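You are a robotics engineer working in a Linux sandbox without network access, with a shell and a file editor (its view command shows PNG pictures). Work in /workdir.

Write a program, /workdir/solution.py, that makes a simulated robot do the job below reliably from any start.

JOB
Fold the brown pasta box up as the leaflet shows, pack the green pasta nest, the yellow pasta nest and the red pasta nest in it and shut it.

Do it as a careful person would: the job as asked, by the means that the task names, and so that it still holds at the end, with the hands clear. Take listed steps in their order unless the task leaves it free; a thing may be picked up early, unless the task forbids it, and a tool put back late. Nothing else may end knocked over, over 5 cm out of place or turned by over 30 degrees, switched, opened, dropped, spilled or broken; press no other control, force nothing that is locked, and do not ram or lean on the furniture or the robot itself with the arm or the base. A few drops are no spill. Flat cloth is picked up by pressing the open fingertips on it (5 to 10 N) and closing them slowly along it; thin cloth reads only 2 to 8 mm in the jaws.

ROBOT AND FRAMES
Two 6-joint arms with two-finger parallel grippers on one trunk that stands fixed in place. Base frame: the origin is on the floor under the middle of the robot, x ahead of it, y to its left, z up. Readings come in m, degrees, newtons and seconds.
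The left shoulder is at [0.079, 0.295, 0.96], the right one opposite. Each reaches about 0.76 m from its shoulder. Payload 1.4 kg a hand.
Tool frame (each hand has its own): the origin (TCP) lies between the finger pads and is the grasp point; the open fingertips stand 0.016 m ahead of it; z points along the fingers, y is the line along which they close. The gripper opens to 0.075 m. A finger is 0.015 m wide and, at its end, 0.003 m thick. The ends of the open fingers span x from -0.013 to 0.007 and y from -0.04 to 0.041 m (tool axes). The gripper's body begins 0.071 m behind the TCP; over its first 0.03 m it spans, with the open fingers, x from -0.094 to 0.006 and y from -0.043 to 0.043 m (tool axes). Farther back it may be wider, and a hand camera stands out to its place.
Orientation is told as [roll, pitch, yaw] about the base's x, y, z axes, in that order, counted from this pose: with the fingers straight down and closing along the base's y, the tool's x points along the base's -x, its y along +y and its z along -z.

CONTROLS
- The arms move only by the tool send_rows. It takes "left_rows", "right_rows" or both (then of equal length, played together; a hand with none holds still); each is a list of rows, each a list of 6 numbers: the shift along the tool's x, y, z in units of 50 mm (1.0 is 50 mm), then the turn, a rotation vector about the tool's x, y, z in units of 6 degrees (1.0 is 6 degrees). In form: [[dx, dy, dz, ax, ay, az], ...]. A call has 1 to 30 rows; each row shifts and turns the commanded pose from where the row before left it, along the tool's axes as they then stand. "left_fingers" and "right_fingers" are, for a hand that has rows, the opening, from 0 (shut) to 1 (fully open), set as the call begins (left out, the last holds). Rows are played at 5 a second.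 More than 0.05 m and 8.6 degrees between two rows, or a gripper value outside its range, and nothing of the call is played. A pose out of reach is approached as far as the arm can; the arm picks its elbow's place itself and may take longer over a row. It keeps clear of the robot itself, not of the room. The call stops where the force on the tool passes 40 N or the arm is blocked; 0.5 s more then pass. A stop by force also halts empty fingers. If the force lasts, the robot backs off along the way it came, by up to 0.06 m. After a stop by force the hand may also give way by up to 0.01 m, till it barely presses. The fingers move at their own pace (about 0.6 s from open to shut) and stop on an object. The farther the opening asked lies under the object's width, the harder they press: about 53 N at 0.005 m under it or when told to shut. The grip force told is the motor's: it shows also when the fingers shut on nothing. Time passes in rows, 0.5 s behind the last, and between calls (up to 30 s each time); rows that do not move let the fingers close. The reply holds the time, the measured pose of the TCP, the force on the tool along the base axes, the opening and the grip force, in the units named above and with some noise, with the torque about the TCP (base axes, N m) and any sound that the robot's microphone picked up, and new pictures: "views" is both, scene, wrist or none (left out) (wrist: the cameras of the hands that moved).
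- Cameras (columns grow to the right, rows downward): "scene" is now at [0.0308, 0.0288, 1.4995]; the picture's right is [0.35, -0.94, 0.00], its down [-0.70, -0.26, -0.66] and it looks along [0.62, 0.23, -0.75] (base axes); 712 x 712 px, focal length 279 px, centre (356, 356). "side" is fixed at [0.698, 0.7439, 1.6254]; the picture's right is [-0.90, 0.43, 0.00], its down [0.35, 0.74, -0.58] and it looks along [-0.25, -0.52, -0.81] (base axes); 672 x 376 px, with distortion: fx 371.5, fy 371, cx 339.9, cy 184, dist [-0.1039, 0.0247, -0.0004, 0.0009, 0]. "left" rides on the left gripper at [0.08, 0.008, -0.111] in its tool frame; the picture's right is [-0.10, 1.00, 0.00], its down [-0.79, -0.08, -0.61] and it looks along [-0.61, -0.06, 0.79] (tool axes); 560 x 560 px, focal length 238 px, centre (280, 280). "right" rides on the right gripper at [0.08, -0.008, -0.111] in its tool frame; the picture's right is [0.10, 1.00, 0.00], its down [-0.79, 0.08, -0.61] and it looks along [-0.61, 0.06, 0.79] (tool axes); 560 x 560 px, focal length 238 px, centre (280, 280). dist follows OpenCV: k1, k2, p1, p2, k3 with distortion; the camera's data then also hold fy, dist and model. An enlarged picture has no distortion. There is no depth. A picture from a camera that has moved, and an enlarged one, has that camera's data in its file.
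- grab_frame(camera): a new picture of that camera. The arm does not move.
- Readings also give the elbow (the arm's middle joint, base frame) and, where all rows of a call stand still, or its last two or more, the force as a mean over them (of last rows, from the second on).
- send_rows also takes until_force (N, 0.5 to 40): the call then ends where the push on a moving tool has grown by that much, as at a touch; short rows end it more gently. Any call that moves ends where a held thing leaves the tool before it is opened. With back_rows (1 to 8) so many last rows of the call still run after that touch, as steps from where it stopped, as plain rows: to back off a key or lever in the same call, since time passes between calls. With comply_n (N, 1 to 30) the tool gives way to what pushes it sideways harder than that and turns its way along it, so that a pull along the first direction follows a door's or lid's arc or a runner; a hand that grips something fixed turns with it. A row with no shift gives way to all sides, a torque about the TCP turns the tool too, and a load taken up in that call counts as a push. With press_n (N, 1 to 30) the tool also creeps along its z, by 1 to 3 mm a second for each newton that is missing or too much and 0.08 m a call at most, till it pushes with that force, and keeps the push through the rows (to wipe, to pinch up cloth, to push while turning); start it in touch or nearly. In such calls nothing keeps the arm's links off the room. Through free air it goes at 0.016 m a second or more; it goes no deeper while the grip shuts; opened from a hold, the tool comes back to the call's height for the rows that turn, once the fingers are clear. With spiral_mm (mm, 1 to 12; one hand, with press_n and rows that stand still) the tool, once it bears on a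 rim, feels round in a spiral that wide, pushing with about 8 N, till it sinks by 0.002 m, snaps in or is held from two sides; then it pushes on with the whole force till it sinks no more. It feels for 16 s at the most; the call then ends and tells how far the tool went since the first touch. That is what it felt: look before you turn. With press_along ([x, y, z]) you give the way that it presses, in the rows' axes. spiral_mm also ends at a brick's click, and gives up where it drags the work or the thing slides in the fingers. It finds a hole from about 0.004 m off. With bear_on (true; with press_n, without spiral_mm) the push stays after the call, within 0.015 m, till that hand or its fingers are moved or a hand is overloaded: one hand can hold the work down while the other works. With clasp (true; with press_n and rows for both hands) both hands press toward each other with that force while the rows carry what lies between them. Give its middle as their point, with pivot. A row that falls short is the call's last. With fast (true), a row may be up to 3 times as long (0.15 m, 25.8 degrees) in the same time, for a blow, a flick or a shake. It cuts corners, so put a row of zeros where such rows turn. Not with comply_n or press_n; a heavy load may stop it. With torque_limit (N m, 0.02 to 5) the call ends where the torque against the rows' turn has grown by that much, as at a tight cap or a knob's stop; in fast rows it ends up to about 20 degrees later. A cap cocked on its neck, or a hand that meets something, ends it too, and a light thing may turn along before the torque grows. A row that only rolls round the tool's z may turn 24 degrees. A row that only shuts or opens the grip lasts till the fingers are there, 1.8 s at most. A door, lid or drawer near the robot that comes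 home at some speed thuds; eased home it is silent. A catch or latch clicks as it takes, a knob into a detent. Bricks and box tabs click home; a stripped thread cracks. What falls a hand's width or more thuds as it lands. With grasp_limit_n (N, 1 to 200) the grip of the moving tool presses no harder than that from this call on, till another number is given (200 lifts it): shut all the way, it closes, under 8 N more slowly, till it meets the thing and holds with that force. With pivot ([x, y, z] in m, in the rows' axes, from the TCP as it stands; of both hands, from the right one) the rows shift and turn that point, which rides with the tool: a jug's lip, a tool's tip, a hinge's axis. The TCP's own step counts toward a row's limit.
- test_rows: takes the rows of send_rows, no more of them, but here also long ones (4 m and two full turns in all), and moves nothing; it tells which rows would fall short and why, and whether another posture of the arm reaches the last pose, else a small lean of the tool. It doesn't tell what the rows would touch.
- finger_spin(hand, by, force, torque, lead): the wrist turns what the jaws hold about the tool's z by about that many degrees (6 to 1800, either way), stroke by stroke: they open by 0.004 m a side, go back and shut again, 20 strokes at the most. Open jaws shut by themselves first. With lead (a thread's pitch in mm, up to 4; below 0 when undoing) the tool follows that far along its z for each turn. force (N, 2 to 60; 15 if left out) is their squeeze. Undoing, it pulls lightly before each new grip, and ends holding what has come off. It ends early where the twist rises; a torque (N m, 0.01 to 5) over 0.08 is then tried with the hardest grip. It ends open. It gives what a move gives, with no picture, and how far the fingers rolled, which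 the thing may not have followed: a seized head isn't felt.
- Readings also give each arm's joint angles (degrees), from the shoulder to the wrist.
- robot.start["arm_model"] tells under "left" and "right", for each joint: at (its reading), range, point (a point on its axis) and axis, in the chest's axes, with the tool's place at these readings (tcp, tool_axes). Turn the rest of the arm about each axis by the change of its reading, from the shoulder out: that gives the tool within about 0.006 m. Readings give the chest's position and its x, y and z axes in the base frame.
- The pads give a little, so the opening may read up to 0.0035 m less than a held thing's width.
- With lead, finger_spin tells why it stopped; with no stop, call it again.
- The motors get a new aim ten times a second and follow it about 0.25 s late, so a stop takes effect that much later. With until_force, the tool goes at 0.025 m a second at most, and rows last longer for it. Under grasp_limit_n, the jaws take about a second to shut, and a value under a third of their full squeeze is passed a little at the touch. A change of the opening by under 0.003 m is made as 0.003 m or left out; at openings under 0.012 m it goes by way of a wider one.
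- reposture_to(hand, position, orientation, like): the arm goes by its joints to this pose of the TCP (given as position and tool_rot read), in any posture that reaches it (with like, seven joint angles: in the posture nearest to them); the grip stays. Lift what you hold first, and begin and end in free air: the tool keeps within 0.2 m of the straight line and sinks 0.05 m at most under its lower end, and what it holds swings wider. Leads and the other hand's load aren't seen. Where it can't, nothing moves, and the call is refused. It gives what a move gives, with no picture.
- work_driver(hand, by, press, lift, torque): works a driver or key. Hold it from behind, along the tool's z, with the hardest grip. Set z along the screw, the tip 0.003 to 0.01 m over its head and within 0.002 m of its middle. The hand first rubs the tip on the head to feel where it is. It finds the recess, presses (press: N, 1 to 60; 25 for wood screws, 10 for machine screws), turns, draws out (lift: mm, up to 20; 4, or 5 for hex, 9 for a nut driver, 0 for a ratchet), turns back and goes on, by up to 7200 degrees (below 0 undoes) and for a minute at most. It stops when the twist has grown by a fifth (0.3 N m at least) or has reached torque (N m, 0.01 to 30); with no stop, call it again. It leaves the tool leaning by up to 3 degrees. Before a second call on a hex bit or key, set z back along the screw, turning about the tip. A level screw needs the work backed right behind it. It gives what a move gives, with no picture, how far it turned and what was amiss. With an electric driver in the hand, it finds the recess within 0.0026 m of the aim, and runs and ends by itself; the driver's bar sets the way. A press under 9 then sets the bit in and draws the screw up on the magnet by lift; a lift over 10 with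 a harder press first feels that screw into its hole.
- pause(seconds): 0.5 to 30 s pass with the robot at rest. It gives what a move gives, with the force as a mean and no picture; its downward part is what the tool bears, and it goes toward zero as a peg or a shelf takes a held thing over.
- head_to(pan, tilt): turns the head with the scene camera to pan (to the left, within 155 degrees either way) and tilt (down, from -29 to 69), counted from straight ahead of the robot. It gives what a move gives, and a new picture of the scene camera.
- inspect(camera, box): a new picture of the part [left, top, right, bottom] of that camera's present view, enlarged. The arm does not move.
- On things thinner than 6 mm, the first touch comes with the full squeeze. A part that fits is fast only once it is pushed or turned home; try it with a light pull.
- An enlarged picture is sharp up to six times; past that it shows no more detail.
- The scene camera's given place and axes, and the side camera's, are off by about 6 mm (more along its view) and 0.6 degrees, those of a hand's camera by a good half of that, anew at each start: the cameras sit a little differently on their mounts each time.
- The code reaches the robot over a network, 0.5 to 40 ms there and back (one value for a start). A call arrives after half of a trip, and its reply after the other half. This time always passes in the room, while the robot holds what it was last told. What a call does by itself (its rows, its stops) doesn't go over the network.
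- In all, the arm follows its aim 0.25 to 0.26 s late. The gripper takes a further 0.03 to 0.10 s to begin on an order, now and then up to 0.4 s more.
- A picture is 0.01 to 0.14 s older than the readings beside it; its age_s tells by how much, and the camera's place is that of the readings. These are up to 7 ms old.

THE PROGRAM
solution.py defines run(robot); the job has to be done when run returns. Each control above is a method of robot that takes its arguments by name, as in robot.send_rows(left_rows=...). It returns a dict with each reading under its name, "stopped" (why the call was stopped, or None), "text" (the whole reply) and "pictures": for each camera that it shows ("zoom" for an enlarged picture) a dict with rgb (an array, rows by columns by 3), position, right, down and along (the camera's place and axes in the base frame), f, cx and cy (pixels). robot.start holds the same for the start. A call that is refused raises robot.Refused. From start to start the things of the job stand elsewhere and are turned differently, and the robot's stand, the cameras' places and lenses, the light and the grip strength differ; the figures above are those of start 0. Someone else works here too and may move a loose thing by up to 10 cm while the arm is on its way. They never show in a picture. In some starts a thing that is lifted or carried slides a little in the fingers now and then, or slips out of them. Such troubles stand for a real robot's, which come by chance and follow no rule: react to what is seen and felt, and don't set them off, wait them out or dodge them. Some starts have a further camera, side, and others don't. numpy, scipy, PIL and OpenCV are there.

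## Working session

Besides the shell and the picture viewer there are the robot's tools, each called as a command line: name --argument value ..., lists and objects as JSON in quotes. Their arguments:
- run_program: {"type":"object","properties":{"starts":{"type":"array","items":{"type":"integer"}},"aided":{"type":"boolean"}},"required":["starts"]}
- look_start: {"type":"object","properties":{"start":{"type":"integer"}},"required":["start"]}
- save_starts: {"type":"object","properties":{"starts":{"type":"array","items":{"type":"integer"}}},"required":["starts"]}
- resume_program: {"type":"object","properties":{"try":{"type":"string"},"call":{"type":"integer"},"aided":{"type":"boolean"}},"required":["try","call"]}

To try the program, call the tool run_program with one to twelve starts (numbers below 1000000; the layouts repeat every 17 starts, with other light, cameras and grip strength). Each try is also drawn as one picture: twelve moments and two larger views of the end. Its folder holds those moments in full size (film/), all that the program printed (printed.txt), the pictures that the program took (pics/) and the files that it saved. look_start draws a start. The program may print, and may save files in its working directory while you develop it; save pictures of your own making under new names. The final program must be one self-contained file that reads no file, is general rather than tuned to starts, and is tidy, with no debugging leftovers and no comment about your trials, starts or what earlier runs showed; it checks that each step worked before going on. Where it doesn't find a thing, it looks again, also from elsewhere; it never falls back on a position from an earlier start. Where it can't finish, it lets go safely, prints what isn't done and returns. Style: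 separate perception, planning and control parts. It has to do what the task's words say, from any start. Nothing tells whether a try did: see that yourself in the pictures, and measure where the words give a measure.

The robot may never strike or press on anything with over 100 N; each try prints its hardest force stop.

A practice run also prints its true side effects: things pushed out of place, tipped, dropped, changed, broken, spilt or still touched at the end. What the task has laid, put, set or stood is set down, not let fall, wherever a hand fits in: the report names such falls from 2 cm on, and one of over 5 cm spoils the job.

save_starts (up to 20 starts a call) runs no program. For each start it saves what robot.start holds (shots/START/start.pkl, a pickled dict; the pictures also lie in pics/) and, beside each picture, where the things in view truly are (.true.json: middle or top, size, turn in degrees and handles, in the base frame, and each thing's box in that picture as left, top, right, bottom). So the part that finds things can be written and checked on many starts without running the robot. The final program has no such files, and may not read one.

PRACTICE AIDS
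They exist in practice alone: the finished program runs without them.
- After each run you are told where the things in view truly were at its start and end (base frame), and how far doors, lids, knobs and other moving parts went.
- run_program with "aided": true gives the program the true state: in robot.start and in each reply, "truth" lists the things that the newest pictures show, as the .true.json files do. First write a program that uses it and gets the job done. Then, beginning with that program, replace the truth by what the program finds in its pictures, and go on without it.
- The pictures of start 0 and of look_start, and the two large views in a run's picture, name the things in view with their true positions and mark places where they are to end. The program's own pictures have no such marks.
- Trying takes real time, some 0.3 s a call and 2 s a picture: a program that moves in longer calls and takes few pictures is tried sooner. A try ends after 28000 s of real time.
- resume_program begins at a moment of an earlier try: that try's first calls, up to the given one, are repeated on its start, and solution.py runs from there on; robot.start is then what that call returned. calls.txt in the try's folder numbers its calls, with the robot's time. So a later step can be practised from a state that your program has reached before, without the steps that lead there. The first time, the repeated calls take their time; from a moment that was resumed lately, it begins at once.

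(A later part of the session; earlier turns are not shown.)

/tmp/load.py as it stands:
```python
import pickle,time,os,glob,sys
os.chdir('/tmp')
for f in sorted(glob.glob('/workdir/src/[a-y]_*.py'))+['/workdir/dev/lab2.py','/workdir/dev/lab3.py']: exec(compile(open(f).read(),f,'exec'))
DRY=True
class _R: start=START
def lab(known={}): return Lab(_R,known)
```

```bash
cd /workdir; cat src/d_vision.py; cat /tmp/vl.py; cat /tmp/t.py
```

```text
# ======================================================================================
# Perception: edges in a picture
# ======================================================================================

WAYS = 12


def edge_maps(rgb):
    """For each of some directions, how clearly an edge runs that way at each pixel (0 to 1)."""
    logs = np.log(rgb.astype('f4') + 12)
    channels = np.dstack([logs @ np.array(mix, 'f4') for mix in ((0.4, 0.5, 0.1), (-0.7, 1.7, -1.0))])
    v, u = np.mgrid[-8:9, -8:9]
    slopes = []
    for angle in np.arange(WAYS) * 180 / WAYS:
        along, across = u * cosd(angle) + v * sind(angle), v * cosd(angle) - u * sind(angle)
        slopes.append(cv2.filter2D(channels, -1, across * np.exp(-along ** 2 / 24 - across ** 2 / 2.4), borderType=cv2.BORDER_REPLICATE))
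    slopes = np.square(slopes)
    grain = np.median(slopes[:, ::8, ::8][:, logs[::8, ::8, 0] > 4.6], (0, 1)) + 1e-4
    energy = slopes @ (1 / grain).astype('f4')
    return energy / (cv2.dilate(energy.max(0), np.ones((5, 5))) + 40)


class View:
    """A picture, the pose of its camera and what of it the robot hides."""

    def __init__(self, picture, frame, balls):
        self.rgb, self.frame = picture['rgb'], frame
        self.f, self.centre = picture['f'], np.array([picture['cx'], picture['cy']]) - 0.5
        self.edges = edge_maps(self.rgb)
        self.open = np.zeros(self.rgb.shape[:2], 'u1')
        self.open[4:-4, 4:-4] = 1
        depths = (balls[:, :3] - frame[:3, 3]) @ frame[:3, 2]
        for ball, depth in zip(balls[depths > 2 * balls[:, 3]], depths[depths > 2 * balls[:, 3]]):
            radius = self.f * ball[3] * np.linalg.norm(ball[:3] - frame[:3, 3]) / depth ** 2
            cv2.circle(self.open, self.project(ball[:3]).round().astype(int).tolist(), int(radius) + 5, 0, -1)
        self._spread = {}

    def project(self, points):
        local = (points - self.frame[:3, 3]) @ self.frame[:3, :3]
        return self.f * local[..., :2] / np.maximum(local[..., 2:], 1) + self.centre

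    def rates(self, points):
        """How the points' pixels move as the points move: (n, 2, 3)."""
        local = (points - self.frame[:3, 3]) @ self.frame[:3, :3]
        depth = np.maximum(local[:, 2], 1)[:, None, None]
        return self.f / depth * (self.frame[:3, :2].T - local[:, :2, None] / depth * self.frame[:3, 2])

    def cells(self, pixels):
        """Row and column of each pixel, those outside the picture at its border."""
        return tuple(np.clip(pixels[..., i] + 0.5, 0, self.open.shape[1 - i] - 1).astype(int) for i in (1, 0))

    def shows(self, points):
        return (self.open[self.cells(self.project(points))] > 0) & ~PLATFORM.hides(self.frame[:3, 3], points)

    def evidence(self, slack):
        """For each direction and pixel, what speaks for (above 0) or against an edge within slack pixels."""
        if slack not in self._spread:
            disc = cv2.getStructuringElement(cv2.MORPH_ELLIPSE, (2 * slack + 1,) * 2)
            spread = np.array([cv2.GaussianBlur(cv2.dilate(edges, disc), (0, 0), 0.3 + slack / 2) for edges in self.edges])
            self._spread[slack] = (spread - 0.7 * spread.mean(0) - 0.15) * self.open
        return self._spread[slack]

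    def support(self, starts, ends, slack):
        """The evidence for short pieces of edge, by their length in pixels."""
        starts, ends = self.project(starts), self.project(ends)
        runs = ends - starts
        lengths = np.minimum(np.hypot(runs[..., 0], runs[..., 1]), 12)
        return self.evidence(slack)[(way_of(runs), *self.cells((starts + ends) / 2))] * lengths


def way_of(runs):
    return np.round(np.arctan2(runs[..., 1], runs[..., 0]) * (WAYS / np.pi)).astype(int) % WAYS


# ======================================================================================
# Perception: the box
# ======================================================================================

NAMES = list(PANELS)


def family(name):
    """A panel and all that hangs on it."""
    return [name] + [member for child, panel in PANELS.items() if panel.parent == name for member in family(child)]


class Outline:
    """Short pieces of the blank's cut edges and creases."""

    STEP = 6.0

    def __init__(self):
        flat, rows = Box(np.eye(4)).blocks(), []
        slots = [rectangle(x, x + 34, -72.5, -68)[::-1] for x in (-67, 33)]
        for index, (name, panel) in enumerate(PANELS.items()):
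            children = [flat[child] for child in PANELS if PANELS[child].parent == name]
            for ring in [panel.outline] + slots * (name == 'base'):
                for a, b in zip(np.array(ring), np.roll(ring, -1, 0)):
                    count = max(1, round(np.linalg.norm(b - a) / self.STEP))
                    run = np.r_[b - a, 0] / count
                    for middle in np.r_[a, CARD / 2] + run * (np.arange(count)[:, None] + 0.5):
                        crease = panel.parent is not None and flat[panel.parent].distance(middle) < 0.1
                        if name == 'inner wall' and middle[1] < -177 and 33 < abs(middle[0]) < 67:
                            middle[1] -= 3
                        if all(child.distance(middle) > 0.1 for child in children):
                            for face in (-1,) if crease else (1,) if ring is not panel.outline else (-1, 1):
                                rows.append([index, crease, *middle + face * (CARD / 2 + 0.1) * Z + 0.1 * unit(np.cross(run, Z)), *run])
        rows = np.array(rows)
        self.panels, self.creases, self.middles, self.runs = rows[:, 0].astype(int), rows[:, 1] > 0, rows[:, 2:5], rows[:, 5:]
        self.carried = np.array([[member in family(name) for name in NAMES] for member in NAMES])

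    def seen(self, view, box):
        """The pieces that are in sight: their panels, their middles and half their runs."""
        blocks = list(box.blocks().values())
        frames = np.array([block.frame for block in blocks])[self.panels]
        middles = rotate(frames[:, :3, :3], self.middles) + frames[:, :3, 3]
        sharp = np.array([box.angles[name] > 20 for name in NAMES])[self.panels]
        keep = np.flatnonzero((sharp | ~self.creases) & view.shows(middles))
        for block in blocks:
            keep = keep[~block.hides(view.frame[:3, 3], middles[keep])]
        return self.panels[keep], middles[keep], rotate(frames[keep, :3, :3], self.runs[keep]) / 2


OUTLINE = Outline()


def likeness(view, box, slack=1):
    """How well the picture bears the box out."""
    _, middles, halves = OUTLINE.seen(view, box)
    return view.support(middles - halves, middles + halves, slack).sum()


def agreement(view, box, names=NAMES):
    """The mean evidence along the edges of the named panels, and how many pixels of them are in sight."""
    panels, middles, halves = OUTLINE.seen(view, box)
    mine = np.isin(panels, [NAMES.index(name) for name in names])
    starts, ends = (middles - halves)[mine], (middles + halves)[mine]
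    length = np.minimum(np.linalg.norm(view.project(ends) - view.project(starts), axis=1), 12).sum()
    return view.support(starts, ends, 1).sum() / (length + 20), length


def search_place(view, box, shift, swivel, step, count=3):
    """The likeliest places for the box within a shift and a swivel, tried step mm apart."""
    _, middles, halves = OUTLINE.seen(view, box)
    some = np.random.default_rng(0).permutation(len(middles))[:260]
    centre = middles.mean(0) * [1, 1, 0] if len(middles) else box.frame[:3, 3]
    slack = int(np.clip(0.7 * step * view.f / np.linalg.norm(centre + box.frame[2, 3] * Z - view.frame[:3, 3]), 1, 12))
    ahead, aside = grid(*[np.arange(-(shift // step), shift // step + 1) * step] * 2)
    shifts = np.c_[ahead, aside, 0 * ahead][np.hypot(ahead, aside) <= shift]
    found = []
    for angle in np.linspace(-swivel, swivel, 2 * int(np.ceil(3 * swivel / step)) + 1):
        turned = swing(centre, Z, angle)
        points, half = (place(turned, middles[some]) + shifts[:, None]).astype('f4'), halves[some] @ turned[:3, :3].T
        scores = view.support(points - half, points + half, slack).sum(1)
        found.append((scores.max(), angle, pose(shifts[scores.argmax()]) @ turned @ box.frame))
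    chosen = []
    for _, angle, frame in sorted(found, key=lambda entry: -entry[0]):
        if all(abs(angle - taken) > step for taken, _ in chosen):
            chosen.append((angle, frame))
    return [box.at(frame) for _, frame in chosen[:count]]


def refine(view, box, loose, widths=(4, 2.5, 1.5, 1.2), bends=None):
    """Draws the box's edges onto those of the picture.

    The box may move by about loose (mm and degrees, along and about its axes) and its creases by about bends.
    Gives the box and how sure its pose is, as an information matrix.
    """
    bends = bends or {}
    columns = [NAMES.index(name) for name in bends]
    spread = np.r_[loose[:3], np.radians([*loose[3:], *bends.values()])]
    moved, normal = np.zeros(len(spread)), np.zeros((len(spread),) * 2)
    stacked = view.edges.reshape(-1, view.edges.shape[2])
    for width in widths:
        panels, middles, halves = OUTLINE.seen(view, box)
        if len(middles) < 10:
            break
        rates = view.rates(middles)
        runs = 2 * rotate(rates, halves)
        across = unit(runs[:, ::-1] * [1, -1])
        offsets = np.arange(-3 * width - 2, 3 * width + 2.1, 0.5)
        probes = (view.project(middles)[:, None] + offsets[:, None] * across[:, None]).astype('f4')
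        rows = np.clip(probes[..., 1], 0, len(view.rgb) - 1) + (way_of(runs) * len(view.rgb))[:, None].astype('f4')
        profiles = cv2.remap(stacked, probes[..., 0], rows, cv2.INTER_LINEAR) ** 2 * view.open[view.cells(probes)]
        pulls = (across[:, None] @ rates)[:, 0]
        slopes = [pulls @ box.frame[:3, :3], np.cross(middles - box.frame[:3, 3], pulls) @ box.frame[:3, :3]]
        for column in columns:
            frame, panel = box.panel(NAMES[column]), PANELS[NAMES[column]]
            levers = np.cross(middles - place(frame, panel.crease), pulls) @ rotate(frame[:3, :3], panel.axis)
            slopes.append((levers * OUTLINE.carried[panels, column])[:, None])
        slopes, step = np.hstack(slopes), np.zeros(len(spread))
        for _ in range(6):
            weights = profiles * np.exp(-0.5 * ((offsets - (slopes @ step)[:, None]) / width) ** 2)
            mass = weights.sum(1) + 1e-9
            trust = mass / (mass + 0.25) * np.minimum(np.linalg.norm(runs, axis=1) / 12, 1) / width ** 2
            normal = (slopes.T * trust) @ slopes
            step = np.linalg.solve(normal + np.diag(spread ** -2), (slopes.T * trust) @ (weights @ offsets / mass) - moved / spread ** 2)
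        moved += step
        angles = {name: box.angles[name] + change for name, change in zip(bends, np.degrees(step[6:]))}
        box = box.at(box.frame @ twist(step[:6])).folded(angles)
    return box, normal[:6, :6]
exec(open('/tmp/load.py').read())
def draw(view,box,size=None):
    im=view.rgb.copy(); im[view.open==0]//=2; _,m,h=OUTLINE.seen(view,box); s=view.support(m-h,m+h,1)
    for p,c in zip(view.project(m),s): cv2.circle(im,p.round().astype(int).tolist(),1,(0,0,255) if c>0 else (255,0,0),-1)
    return im if size is None else cv2.resize(im,(size,size),interpolation=cv2.INTER_AREA)
def sheet(ims,cols,path='/tmp/g.png'):
    ims=ims+[ims[0]*0]*(-len(ims)%cols); cv2.imwrite(path,np.vstack([np.hstack(ims[i:i+cols]) for i in range(0,len(ims),cols)])[...,::-1])
def data(n,run='053'):
    D=pickle.load(open(f'/workdir/runs/{run}_start{n}/data.pkl','rb')); D['arms']={h:Arm(D['start'],h) for h in HANDS}; D['box']=Box(box_truth(D['start'])); return D
def headview(D,r):
    pic=list(r['pictures'].values())[0]; return View(pic,camera_pose(pic),np.vstack([a.outline(a.read_joints(r),75) for a in D['arms'].values()]))
exec(open('/tmp/vl.py').read())
print(len(OUTLINE.panels)); ims=[]
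for n in (2,3,0,10,14):
    D=data(n); t=time.time(); v=headview(D,D['head'][1]); t1=time.time()
    c=search_place(v,Box(pose((420,100,750))),280,180,12); t2=time.time()
    fits=[refine(v,b,(20,20,6,0.6,0.6,5),(8,6,4,2.5,1.5,1.2))[0] for b in c]; t3=time.time()
    b=max(fits,key=lambda b:likeness(v,b)); e=untwist(inverse(D['box'].frame)@b.frame)
    print(n,[round(likeness(v,b)) for b in fits],np.round(agreement(v,b),2),e[:3],np.degrees(e[3:]),np.round([t1-t,t2-t1,t3-t2],1)); ims.append(draw(v,b,530))
ims.append(np.dstack([cv2.resize((v.edges.max(0)*255).astype('u1'),(530,530))]*3)); sheet(ims,3)
```

```bash
cd /workdir; cat src/e_plan.py src/f_rig.py
```

```text
# ======================================================================================
# Planning: ways for the hands
# ======================================================================================

class Stroke:
    """A way for one hand: its tool poses, and the force that a spot of it exerts at each."""

    def __init__(self, arm, tools, spot, forces, gap, cost=0.0):
        self.arm, self.hand, self.tools, self.spot, self.gap, self.cost = arm, arm.hand, tools, spot, gap, cost
        self.forces = np.broadcast_to(forces, tools.shape[:-2] + (3,))
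        self.joints = arm.solve(tools)
        self.points = place(tools, spot)

    def aims(self, load=1.0, shift=(0, 0, 0)):
        return self.arm.aim(self.arm.solve(pose(shift) @ self.tools), self.forces * load, self.spot)

    def outline(self):
        """Balls round the arm and the hand, both where they are and where the motors aim."""
        some = np.unique(np.linspace(0, len(self.tools) - 1, 5).round().astype(int))
        balls = self.arm.outline(np.vstack([self.joints[some], self.aims()[some]]), self.gap).reshape(-1, 4)
        return balls[np.unique((balls / 14).round(), axis=0, return_index=True)[1]]


class Choices:
    """Many ways to do the same thing: tools (m, n, 4, 4), spots (m, 3), forces (m, n, 3), dislike (m).

    The box is in the given shapes along the way, and the fingers may touch the named panels.
    """

    def __init__(self, tools, spots, forces, gap, dislike, boxes, touched=()):
        self.tools, self.gap, self.boxes, self.touched = tools, gap, boxes, touched
        self.spots = np.broadcast_to(spots, (len(tools), 3))
        self.forces = np.broadcast_to(forces, tools.shape[:2] + (3,))
        self.dislike = np.broadcast_to(dislike, len(tools))


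def shortfall(have, least, ample):
    """Nothing where there is ample room, 1 at the least that will do, and endless below that."""
    return np.where(have < least, np.inf, np.maximum((ample - have) / (ample - least), 0) ** 2)


class Planner:
    """Picks, from the ways to do a thing, those that the arms reach with room to spare."""

    def __init__(self, arms, table):
        self.arms, self.table, self.things = arms, table, []

    def room(self, arm, q, gap):
        """How near the arm comes to the platform or a thing, and all but its fingers to the table."""
        balls = arm.outline(q, gap)
        palm = carry(arm.tool(q), PALM)
        return np.minimum(clearance(balls, [PLATFORM] + self.things), (palm[..., 2] - palm[..., 3]).min(-1) - self.table + 10)

    def box_room(self, tools, gap, box, touched=()):
        """How near the hand comes to the box, but for its fingers and the panels that they are to touch."""
        blocks = box.blocks()
        fingers = carry(tools, hand_balls(gap)[:-len(PALM)])
        room = [clearance(fingers, [block]) + (14 if name in touched else 0) for name, block in blocks.items()]
        return np.minimum(np.min(room, 0), clearance(carry(tools, PALM), blocks.values()) - 3)

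    def strokes(self, choices, hand, most=1, beside=None):
        """The best of the choices for a hand, best first, clear of the balls beside."""
        arm, gap = self.arms[hand], choices.gap
        some = np.unique(np.linspace(0, choices.tools.shape[1] - 1, 7).round().astype(int))
        q = arm.solve(choices.tools[:, some])
        cost = choices.dislike + shortfall(arm.chain.margin(q).min(1), 4, 16)
        cost[np.abs(np.diff(q, axis=1)).max((1, 2), initial=0) > 2] = np.inf
        order = np.argsort(cost)[:np.isfinite(cost).sum()]
        found, size = [], 170 // len(some)
        for first in range(0, len(order), size):
            batch = order[first:first + size]
            limit = sorted(found)[most - 1][0] if len(found) >= most else np.inf
            if cost[batch[0]] >= limit:
                break
            aims = arm.aim(q[batch], choices.forces[batch][:, some], choices.spots[batch][:, None])
            told = arm.outline(aims, gap)
            room = np.minimum(self.room(arm, q[batch], gap), clearance(told, [PLATFORM]))
            total = cost[batch] + shortfall(arm.chain.margin(aims).min(1), 1, 6) + shortfall(room.min(1), 12, 30)
            if beside is not None:
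                total += shortfall(np.minimum(apart(arm.outline(q[batch], gap), beside), apart(told, beside) + 6).min(1), 10, 32)
            for step in some:
                left = total < limit
                if left.any():
                    room = self.box_room(choices.tools[batch[left], step], gap, choices.boxes[step], choices.touched)
                    total[left] += shortfall(room, 1.5, 7) / 2
            found += [(c, i) for c, i in zip(total, batch) if c < limit]
        return [Stroke(arm, choices.tools[i], choices.spots[i], choices.forces[i], gap, c) for c, i in sorted(found)[:most]]

    def single(self, choices, hands=HANDS, beside=None):
        return min((s for hand in hands for s in self.strokes(choices, hand, 1, beside)), key=lambda s: s.cost, default=None)

    def pair(self, holds, works, hands=HANDS):
        """The best strokes for one hand to hold while the other does the works, one after the other."""
        best, plan = np.inf, None
        for hand in hands:
            options = []
            for work in works:
                options.append(self.strokes(work, hand, 24))
                if not options[-1]:
                    break
            if not all(options):
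                continue
            for rank in (0, 5, 13, 23):
                seeds = [strokes[min(rank, len(strokes) - 1)] for strokes in options]
                if sum(seed.cost for seed in seeds) >= best - 0.3:
                    break
                hold = self.single(holds, [other(hand)], np.vstack([seed.outline() for seed in seeds]))
                if hold is not None and hold.cost + sum(seed.cost for seed in seeds) < best:
                    best, plan = hold.cost + sum(seed.cost for seed in seeds), [hold] + seeds
        return plan

    def fits(self, box):
        """Whether the box has room on the table."""
        corners = np.vstack([place(box.panel(name), np.c_[panel.outline, np.zeros(len(panel.outline))]) for name, panel in PANELS.items()])
        return self.free(corners, place(box.frame, np.c_[PANELS['base'].outline, np.zeros(4)]))

    def placing(self, box, ways, good=1.6, turns=(0,)):
        """A place for the box at which the hands can do a step well, and their strokes there."""
        ahead, aside, turned = grid(range(-160, 161, 40), range(-160, 161, 40), turns)
        efforts = np.hypot(ahead, aside) / 200 + np.abs(turned) / 40
        efforts[efforts > 0] += 0.7
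        best, found = np.inf, None
        for i in np.argsort(efforts):
            if efforts[i] + good >= best:
                break
            moved = box.at(pose((ahead[i], aside[i], 0)) @ box.frame @ pose(rotation=turn(Z, turned[i])))
            plan = self.pair(*ways(moved)) if efforts[i] == 0 or self.fits(moved) else None
            if plan and efforts[i] + sum(stroke.cost for stroke in plan) < best:
                best, found = efforts[i] + sum(stroke.cost for stroke in plan), (moved, plan)
        return found

    def lookouts(self, hand, box, count, beside):
        """Postures, as unlike each other as can be, from which the hand's camera sees much of the flat blank."""
        arm, random = self.arms[hand], np.random.default_rng(1)
        lean, heading, spin = random.uniform((0, -130, -180), (42, 130, 180), (3000, 3)).T
        tips = place(box.frame, random.uniform((-170, -220, 65), (170, 320, 110), (3000, 3)))
        tools = held_at(tips, turn(Z, heading) @ turn(Y, -lean) @ turn(Z, spin) @ DOWN, TIP * Z)
        corners = place(box.frame, np.vstack([np.c_[panel.outline, 0 * panel.outline[:, 0]] for panel in PANELS.values()]))
        seen = place(inverse(tools @ arm.camera), corners)
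        inside = (np.abs(seen[..., :2] + [0, 0.3] * seen[..., 2:]) < [0.95, 0.65] * seen[..., 2:]).all(-1)
        q = arm.solve(tools)
        q = q[(inside.mean(1) > 0.5) & (arm.chain.margin(q) > 10)]
        q = q[(self.room(arm, q, FULL_GAP) > 50) & (apart(arm.outline(q, FULL_GAP), beside) > 50)]
        if len(q) < count:
            raise Trouble(f'the {hand} hand cannot look at the box')
        chosen = [np.argmin(np.linalg.norm(q - q.mean(0), axis=1))]
        while len(chosen) < count:
            chosen.append(np.argmax(cdist(q / q.std(0), q[chosen] / q.std(0)).min(1)))
        return q[chosen][np.argsort(q[chosen, 5])]

    def route(self, hand, start, goal, gap, box, beside, wide=18):
        """Joint angles that lead from start to goal, clear of everything and of the balls beside."""
        arm = self.arms[hand]

        def room(q):
            tools = arm.tool(q)
            fingers = carry(tools, hand_balls(gap))
            return np.min([self.room(arm, q, gap) - 6, self.box_room(tools, gap, box), apart(arm.outline(q, gap), beside) - 8,
                           (fingers[..., 2] - fingers[..., 3]).min(-1) - self.table, 4 * arm.chain.margin(q)], 0)

        def clear(a, b):
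            count = int(np.abs(b - a).max() / 0.04) + 3
            q = np.linspace(a, b, count)
            tips = place(arm.tool(q), (0, 0, TIP))
            need = np.min([least + wide / 60 * np.linalg.norm(tips - end, axis=1) for end, least in ends], 0)
            return np.all(room(q) >= np.minimum(need, wide))

        def raised(q, by):
            return arm.solve(pose(by) @ arm.tool(q))

        ends = [(place(arm.tool(q), (0, 0, TIP)), min(room(q[None])[0], 10) - 2) for q in (start, goal)]
        if clear(start, goal):
            return np.array([start, goal])
        random = np.random.default_rng(0)
        trees = [[[start]], [[goal]]]
        for attempt in range(120):
            side = attempt % 2
            stem = trees[side][-1 if attempt < 8 else random.integers(len(trees[side]))]
            if attempt < 6:
                q = raised(stem[-1], 40 * Z)
            elif attempt < 8:
                q = np.r_[stem[-1][0], arm.REST[1:]]
            elif random.random() < 0.5:
                q = raised(stem[-1], random.normal(0, 35, 3) + 40 * Z - 30 * arm.tool(stem[-1])[:3, 2])
            else:
                q = stem[-1] + random.uniform(0.2, 1) * (arm.REST - stem[-1]) * (random.random(6) < 0.7)
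            if clear(stem[-1], q):
                trees[side].append(stem + [q])
                for branch in sorted(trees[1 - side], key=lambda b: len(b) + np.abs(b[-1] - q).max())[:5]:
                    if clear(q, branch[-1]):
                        way = stem + [q] + branch[::-1]
                        return np.array(way[::-1] if side else way)
        return self.route(hand, start, goal, gap, box, beside, wide / 2) if wide > 5 else None


def other(hand):
    return HANDS[1 - HANDS.index(hand)]


# ======================================================================================
# Planning: ways to hold and fold card
# ======================================================================================

CORNERS = np.array([(x, y, TIP) for x in (6, -4) for y in (2.5, -2.5)])
KNUCKLES = np.array([(x, y, -12.0) for x in (6, -34) for y in (7, -7)])
DOWN = np.diag([-1.0, 1, -1])


def grid(*values):
    """Each combination of the values, as one array for each."""
    return [np.array(column, float) for column in zip(*itertools.product(*values))]


def slanted(ahead, lean, tilt, spin):
    """Tool rotations with the fingers down, leant toward ahead, tilted across it and spun from it."""
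    across = np.cross(ahead, Z)
    return turn(across, lean) @ turn(ahead, tilt) @ turn(Z, spin) @ pointing(-Z, ahead)


def foremost(rotations, ways):
    """The corner of the shut fingertips that leads in a direction."""
    return CORNERS[np.argmax(rotate(np.swapaxes(rotations, -1, -2), ways) @ CORNERS.T, 1)]


def pressing(boxes, name, points, force):
    """Ways to hold the box still, with the shut fingertips on a panel that lies flat: points (x, y, dislike)."""
    index, lean, heading, spin = grid(range(len(points)), (5, 17, 29, 40), range(-120, 121, 30), range(-135, 136, 45))
    points = np.array(points, float)[index.astype(int)]
    rotations = turn(Z, heading) @ turn(Y, -lean) @ turn(Z, spin) @ DOWN
    spots = foremost(rotations, -Z)
    frames = np.array([box.panel(name) for box in boxes])
    tips = place(frames, np.c_[points[:, :2], np.full(len(points), CARD * (frames[-1, 2, 2] > 0))])
    tools = held_at(np.swapaxes(tips, 0, 1), rotations[:, None], spots[:, None])
    lying = [name for name in PANELS if boxes[-1].panel(name)[2, 2] > 0.97]
    return Choices(tools, spots, force, 0, points[:, 2] + (lean / 55) ** 2, boxes, [name] + lying)


def pushing(boxes, name, points, depths, lifts, inward, leans, touched):
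    """Ways to fold with the shut fingers against a panel's edge, at points (x, y, dislike) of it.

    The fingertips reach past the edge by depths, and push with lifts across the panel and with inward along it.
    """
    panel = PANELS[name]
    frames = np.array([box.panel(name) for box in boxes])
    outward, across = rotate(frames[:, :3, :3], panel.outward), frames[:, :3, 2]
    ahead = unit(np.cross(rotate(frames[0, :3, :3], panel.axis), Z))
    index, lean, tilt, spin = grid(range(len(points)), list(leans), range(-36, 37, 12), (-90, -60, -20, 20, 60, 90))
    points = np.array(points, float)[index.astype(int)]
    rotations = slanted(ahead, lean, tilt, spin)
    leant = turn(np.cross(ahead, Z), lean)
    spots = foremost(rotations, rotate(leant, ahead - 0.05 * Z))
    fingers = rotate(leant, -Z)[:, None]
    past = np.where(dot(fingers, across)[..., None] < 0, fingers, -outward) * np.reshape(depths, (-1, 1))
    edges = np.swapaxes(place(frames, np.c_[points[:, :2], np.zeros(len(points))]), 0, 1)
    forces = across * np.reshape(lifts, (-1, 1)) - outward * np.reshape(inward, (-1, 1))
    raised = rotate(rotations, spots - foremost(rotations, -Z))[:, 2]
    dislike = points[:, 2] + np.array([leans[value] for value in lean]) + (tilt / 50) ** 2 + 0.3 * cosd(spin)
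    dislike[raised > max(0.7, np.min(depths) / 2)] = np.inf
    return Choices(held_at(edges + past, rotations[:, None], spots[:, None]), spots, forces, 0, dislike, boxes, touched)


def sweeping(boxes, name, point, height, forces, slack):
    """Ways to turn an upright panel, with the shut fingertips low on its outer face.

    Higher up, the fingers may stand out toward the panel by slack at the most.
    """
    frames = np.array([box.panel(name) for box in boxes])
    across = unit(frames[:, :3, 2] * [1, 1, 0])
    turned = np.degrees(np.unwrap(np.arctan2(across[:, 1], across[:, 0])))
    lean, heading, spin, follow = grid((4, 14, 24), range(-180, 180, 40), range(-180, 180, 20), (0, 0.5, 1))
    spins = spin[:, None] + follow[:, None] * (turned - turned[0])
    rotations = (turn(Z, heading) @ turn(Y, -lean))[:, None] @ turn(Z, spins) @ DOWN
    middle = CORNERS.mean(0)
    ways = rotate(np.swapaxes(rotations, -1, -2), across)
    low = (ways @ (CORNERS - middle).T).max(-1)
    high = (ways @ (KNUCKLES - middle).T).max(-1)
    tips = place(frames, (*point, 0)) - across * np.maximum(low, high)[..., None]
    tips[..., 2] = boxes[0].frame[2, 3] + height + 5 * sind(lean)[:, None]
    dislike = (lean / 45) ** 2 + follow / 8 + shortfall(slack - (high - low).max(1), 0, slack) / 2
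    return Choices(held_at(tips, rotations, middle), middle, across * np.reshape(forces, (-1, 1)), 0, dislike, boxes, [name])


def rolling(boxes, name, point, forces, gap):
    """Ways to roll a panel over the top, with the leading fingertip of the open hand on its outer face."""
    frames = np.array([box.panel(name) for box in boxes])
    ahead = boxes[0].frame[:3, 1]
    along, tilt, spin = grid((-20, 0, 20), range(-36, 37, 9), (-90, 90))
    rotations = slanted(ahead, 0 * tilt, tilt, spin)
    spots = foremost(rotations, -Z)
    spots[:, 1] = np.sign(rotations[:, :, 1] @ ahead) * (gap / 2 + 1.25)
    tips = np.swapaxes(place(frames, np.c_[along, point + 0 * along, -1 + 0 * along]), 0, 1)
    return Choices(held_at(tips, rotations[:, None], spots[:, None]), spots, forces, gap, (tilt / 45) ** 2 + np.abs(along) / 100,
                   boxes, [name, 'wall top'])


def pinching(boxes, name, point, into, tilts, gap):
    """Ways to hold a panel by its faces at a point, with the fingers coming in along into (on the flat blank)."""
    tilt, flip = grid(tilts, (1, -1))
    fingers = rotate(turn(Z, tilt), [*into, 0])
    grips = pose([*point, CARD / 2], pointing(fingers, flip[:, None] * np.cross(fingers, Z)))
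    tools = np.array([box.panel(name) for box in boxes]) @ grips[:, None]
    return Choices(tools, np.zeros(3), np.zeros(3), gap, (tilt / 50) ** 2, boxes, [name])


# ======================================================================================
# Control
# ======================================================================================

FAST, STEADY, SLOW = 35.0, 12.0, 4.0


class Rig:
    """Moves the arms along paths of motor angles and keeps track of what they were told."""

    def __init__(self, robot, start):
        self.robot, self.reply = robot, robot.start
        self.arms = {hand: Arm(start, hand) for hand in HANDS}
        self.aims = {hand: self.read(hand) for hand in HANDS}

    def read(self, hand):
        return self.arms[hand].read_joints(self.reply)

    def joints(self, hand):
        return self.arms[hand].true_joints(self.read(hand), self.aims[hand])

    def tool(self, hand):
        return self.arms[hand].tool(self.joints(hand))

    def gap(self, hand):
        return self.reply[hand + '_finger_gap'] * 1000

    def push(self, hand, spot):
        return self.arms[hand].push(self.read(hand), self.aims[hand], spot)

    def _rows(self, paths, pace):
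        """The hands' aims, in step with each other and about pace mm apart."""
        count = max(len(aims) for aims in paths.values())
        share = np.linspace(0, 1, 4 * count + 21)
        fine, cost = {}, 1e-9
        for hand, aims in paths.items():
            aims = np.vstack([self.aims[hand], aims])
            fine[hand] = resample(share, np.linspace(0, 1, len(aims)), aims)
            tools = self.arms[hand].chain.forward(fine[hand])
            steps = untwist(inverse(tools[:-1]) @ tools[1:])
            cost = np.maximum(cost, np.linalg.norm(steps[:, :3], axis=1) / pace)
            cost = np.maximum(cost, np.degrees(np.linalg.norm(steps[:, 3:], axis=1)) / min(7.5, 0.5 * pace))
        cost = np.r_[0, np.cumsum(cost)]
        marks = np.linspace(0, cost[-1], int(np.ceil(cost[-1])) + 1)[1:]
        return {hand: resample(marks, cost, aims) for hand, aims in fine.items()}

    def play(self, paths, pace=STEADY, gaps=None, rest=0, **options):
        """Sends each hand in paths along its aims. Tells whether they ran to the end."""
        paths = self._rows({hand: np.atleast_2d(aims) for hand, aims in paths.items()}, pace)
        count = max(len(aims) for aims in paths.values()) + rest
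        paths = {hand: aims[np.minimum(np.arange(count), len(aims) - 1)] for hand, aims in paths.items()}
        for first in range(0, count, 30):
            call = dict(options)
            if first + 30 < count:
                call.pop('views', None)
            for hand, aims in paths.items():
                tools = self.arms[hand].chain.forward(np.vstack([self.aims[hand], aims[first:first + 30]]))
                steps = untwist(inverse(tools[:-1]) @ tools[1:])
                call[hand + '_rows'] = (steps / np.r_[[50] * 3, [np.radians(6)] * 3]).tolist()
                if gaps and hand in gaps:
                    call[hand + '_fingers'] = float(np.clip(gaps[hand] / FULL_GAP, 0, 1))
            self.reply = self.robot.send_rows(**call)
            if self.reply['stopped'] or 'out of reach' in self.reply['text']:
                for hand in (HANDS if self.reply['stopped'] else paths):
                    self.aims[hand] = self.read(hand)
                return False
            for hand, aims in paths.items():
                self.aims[hand] = aims[first:first + 30][-1]
        return True
```

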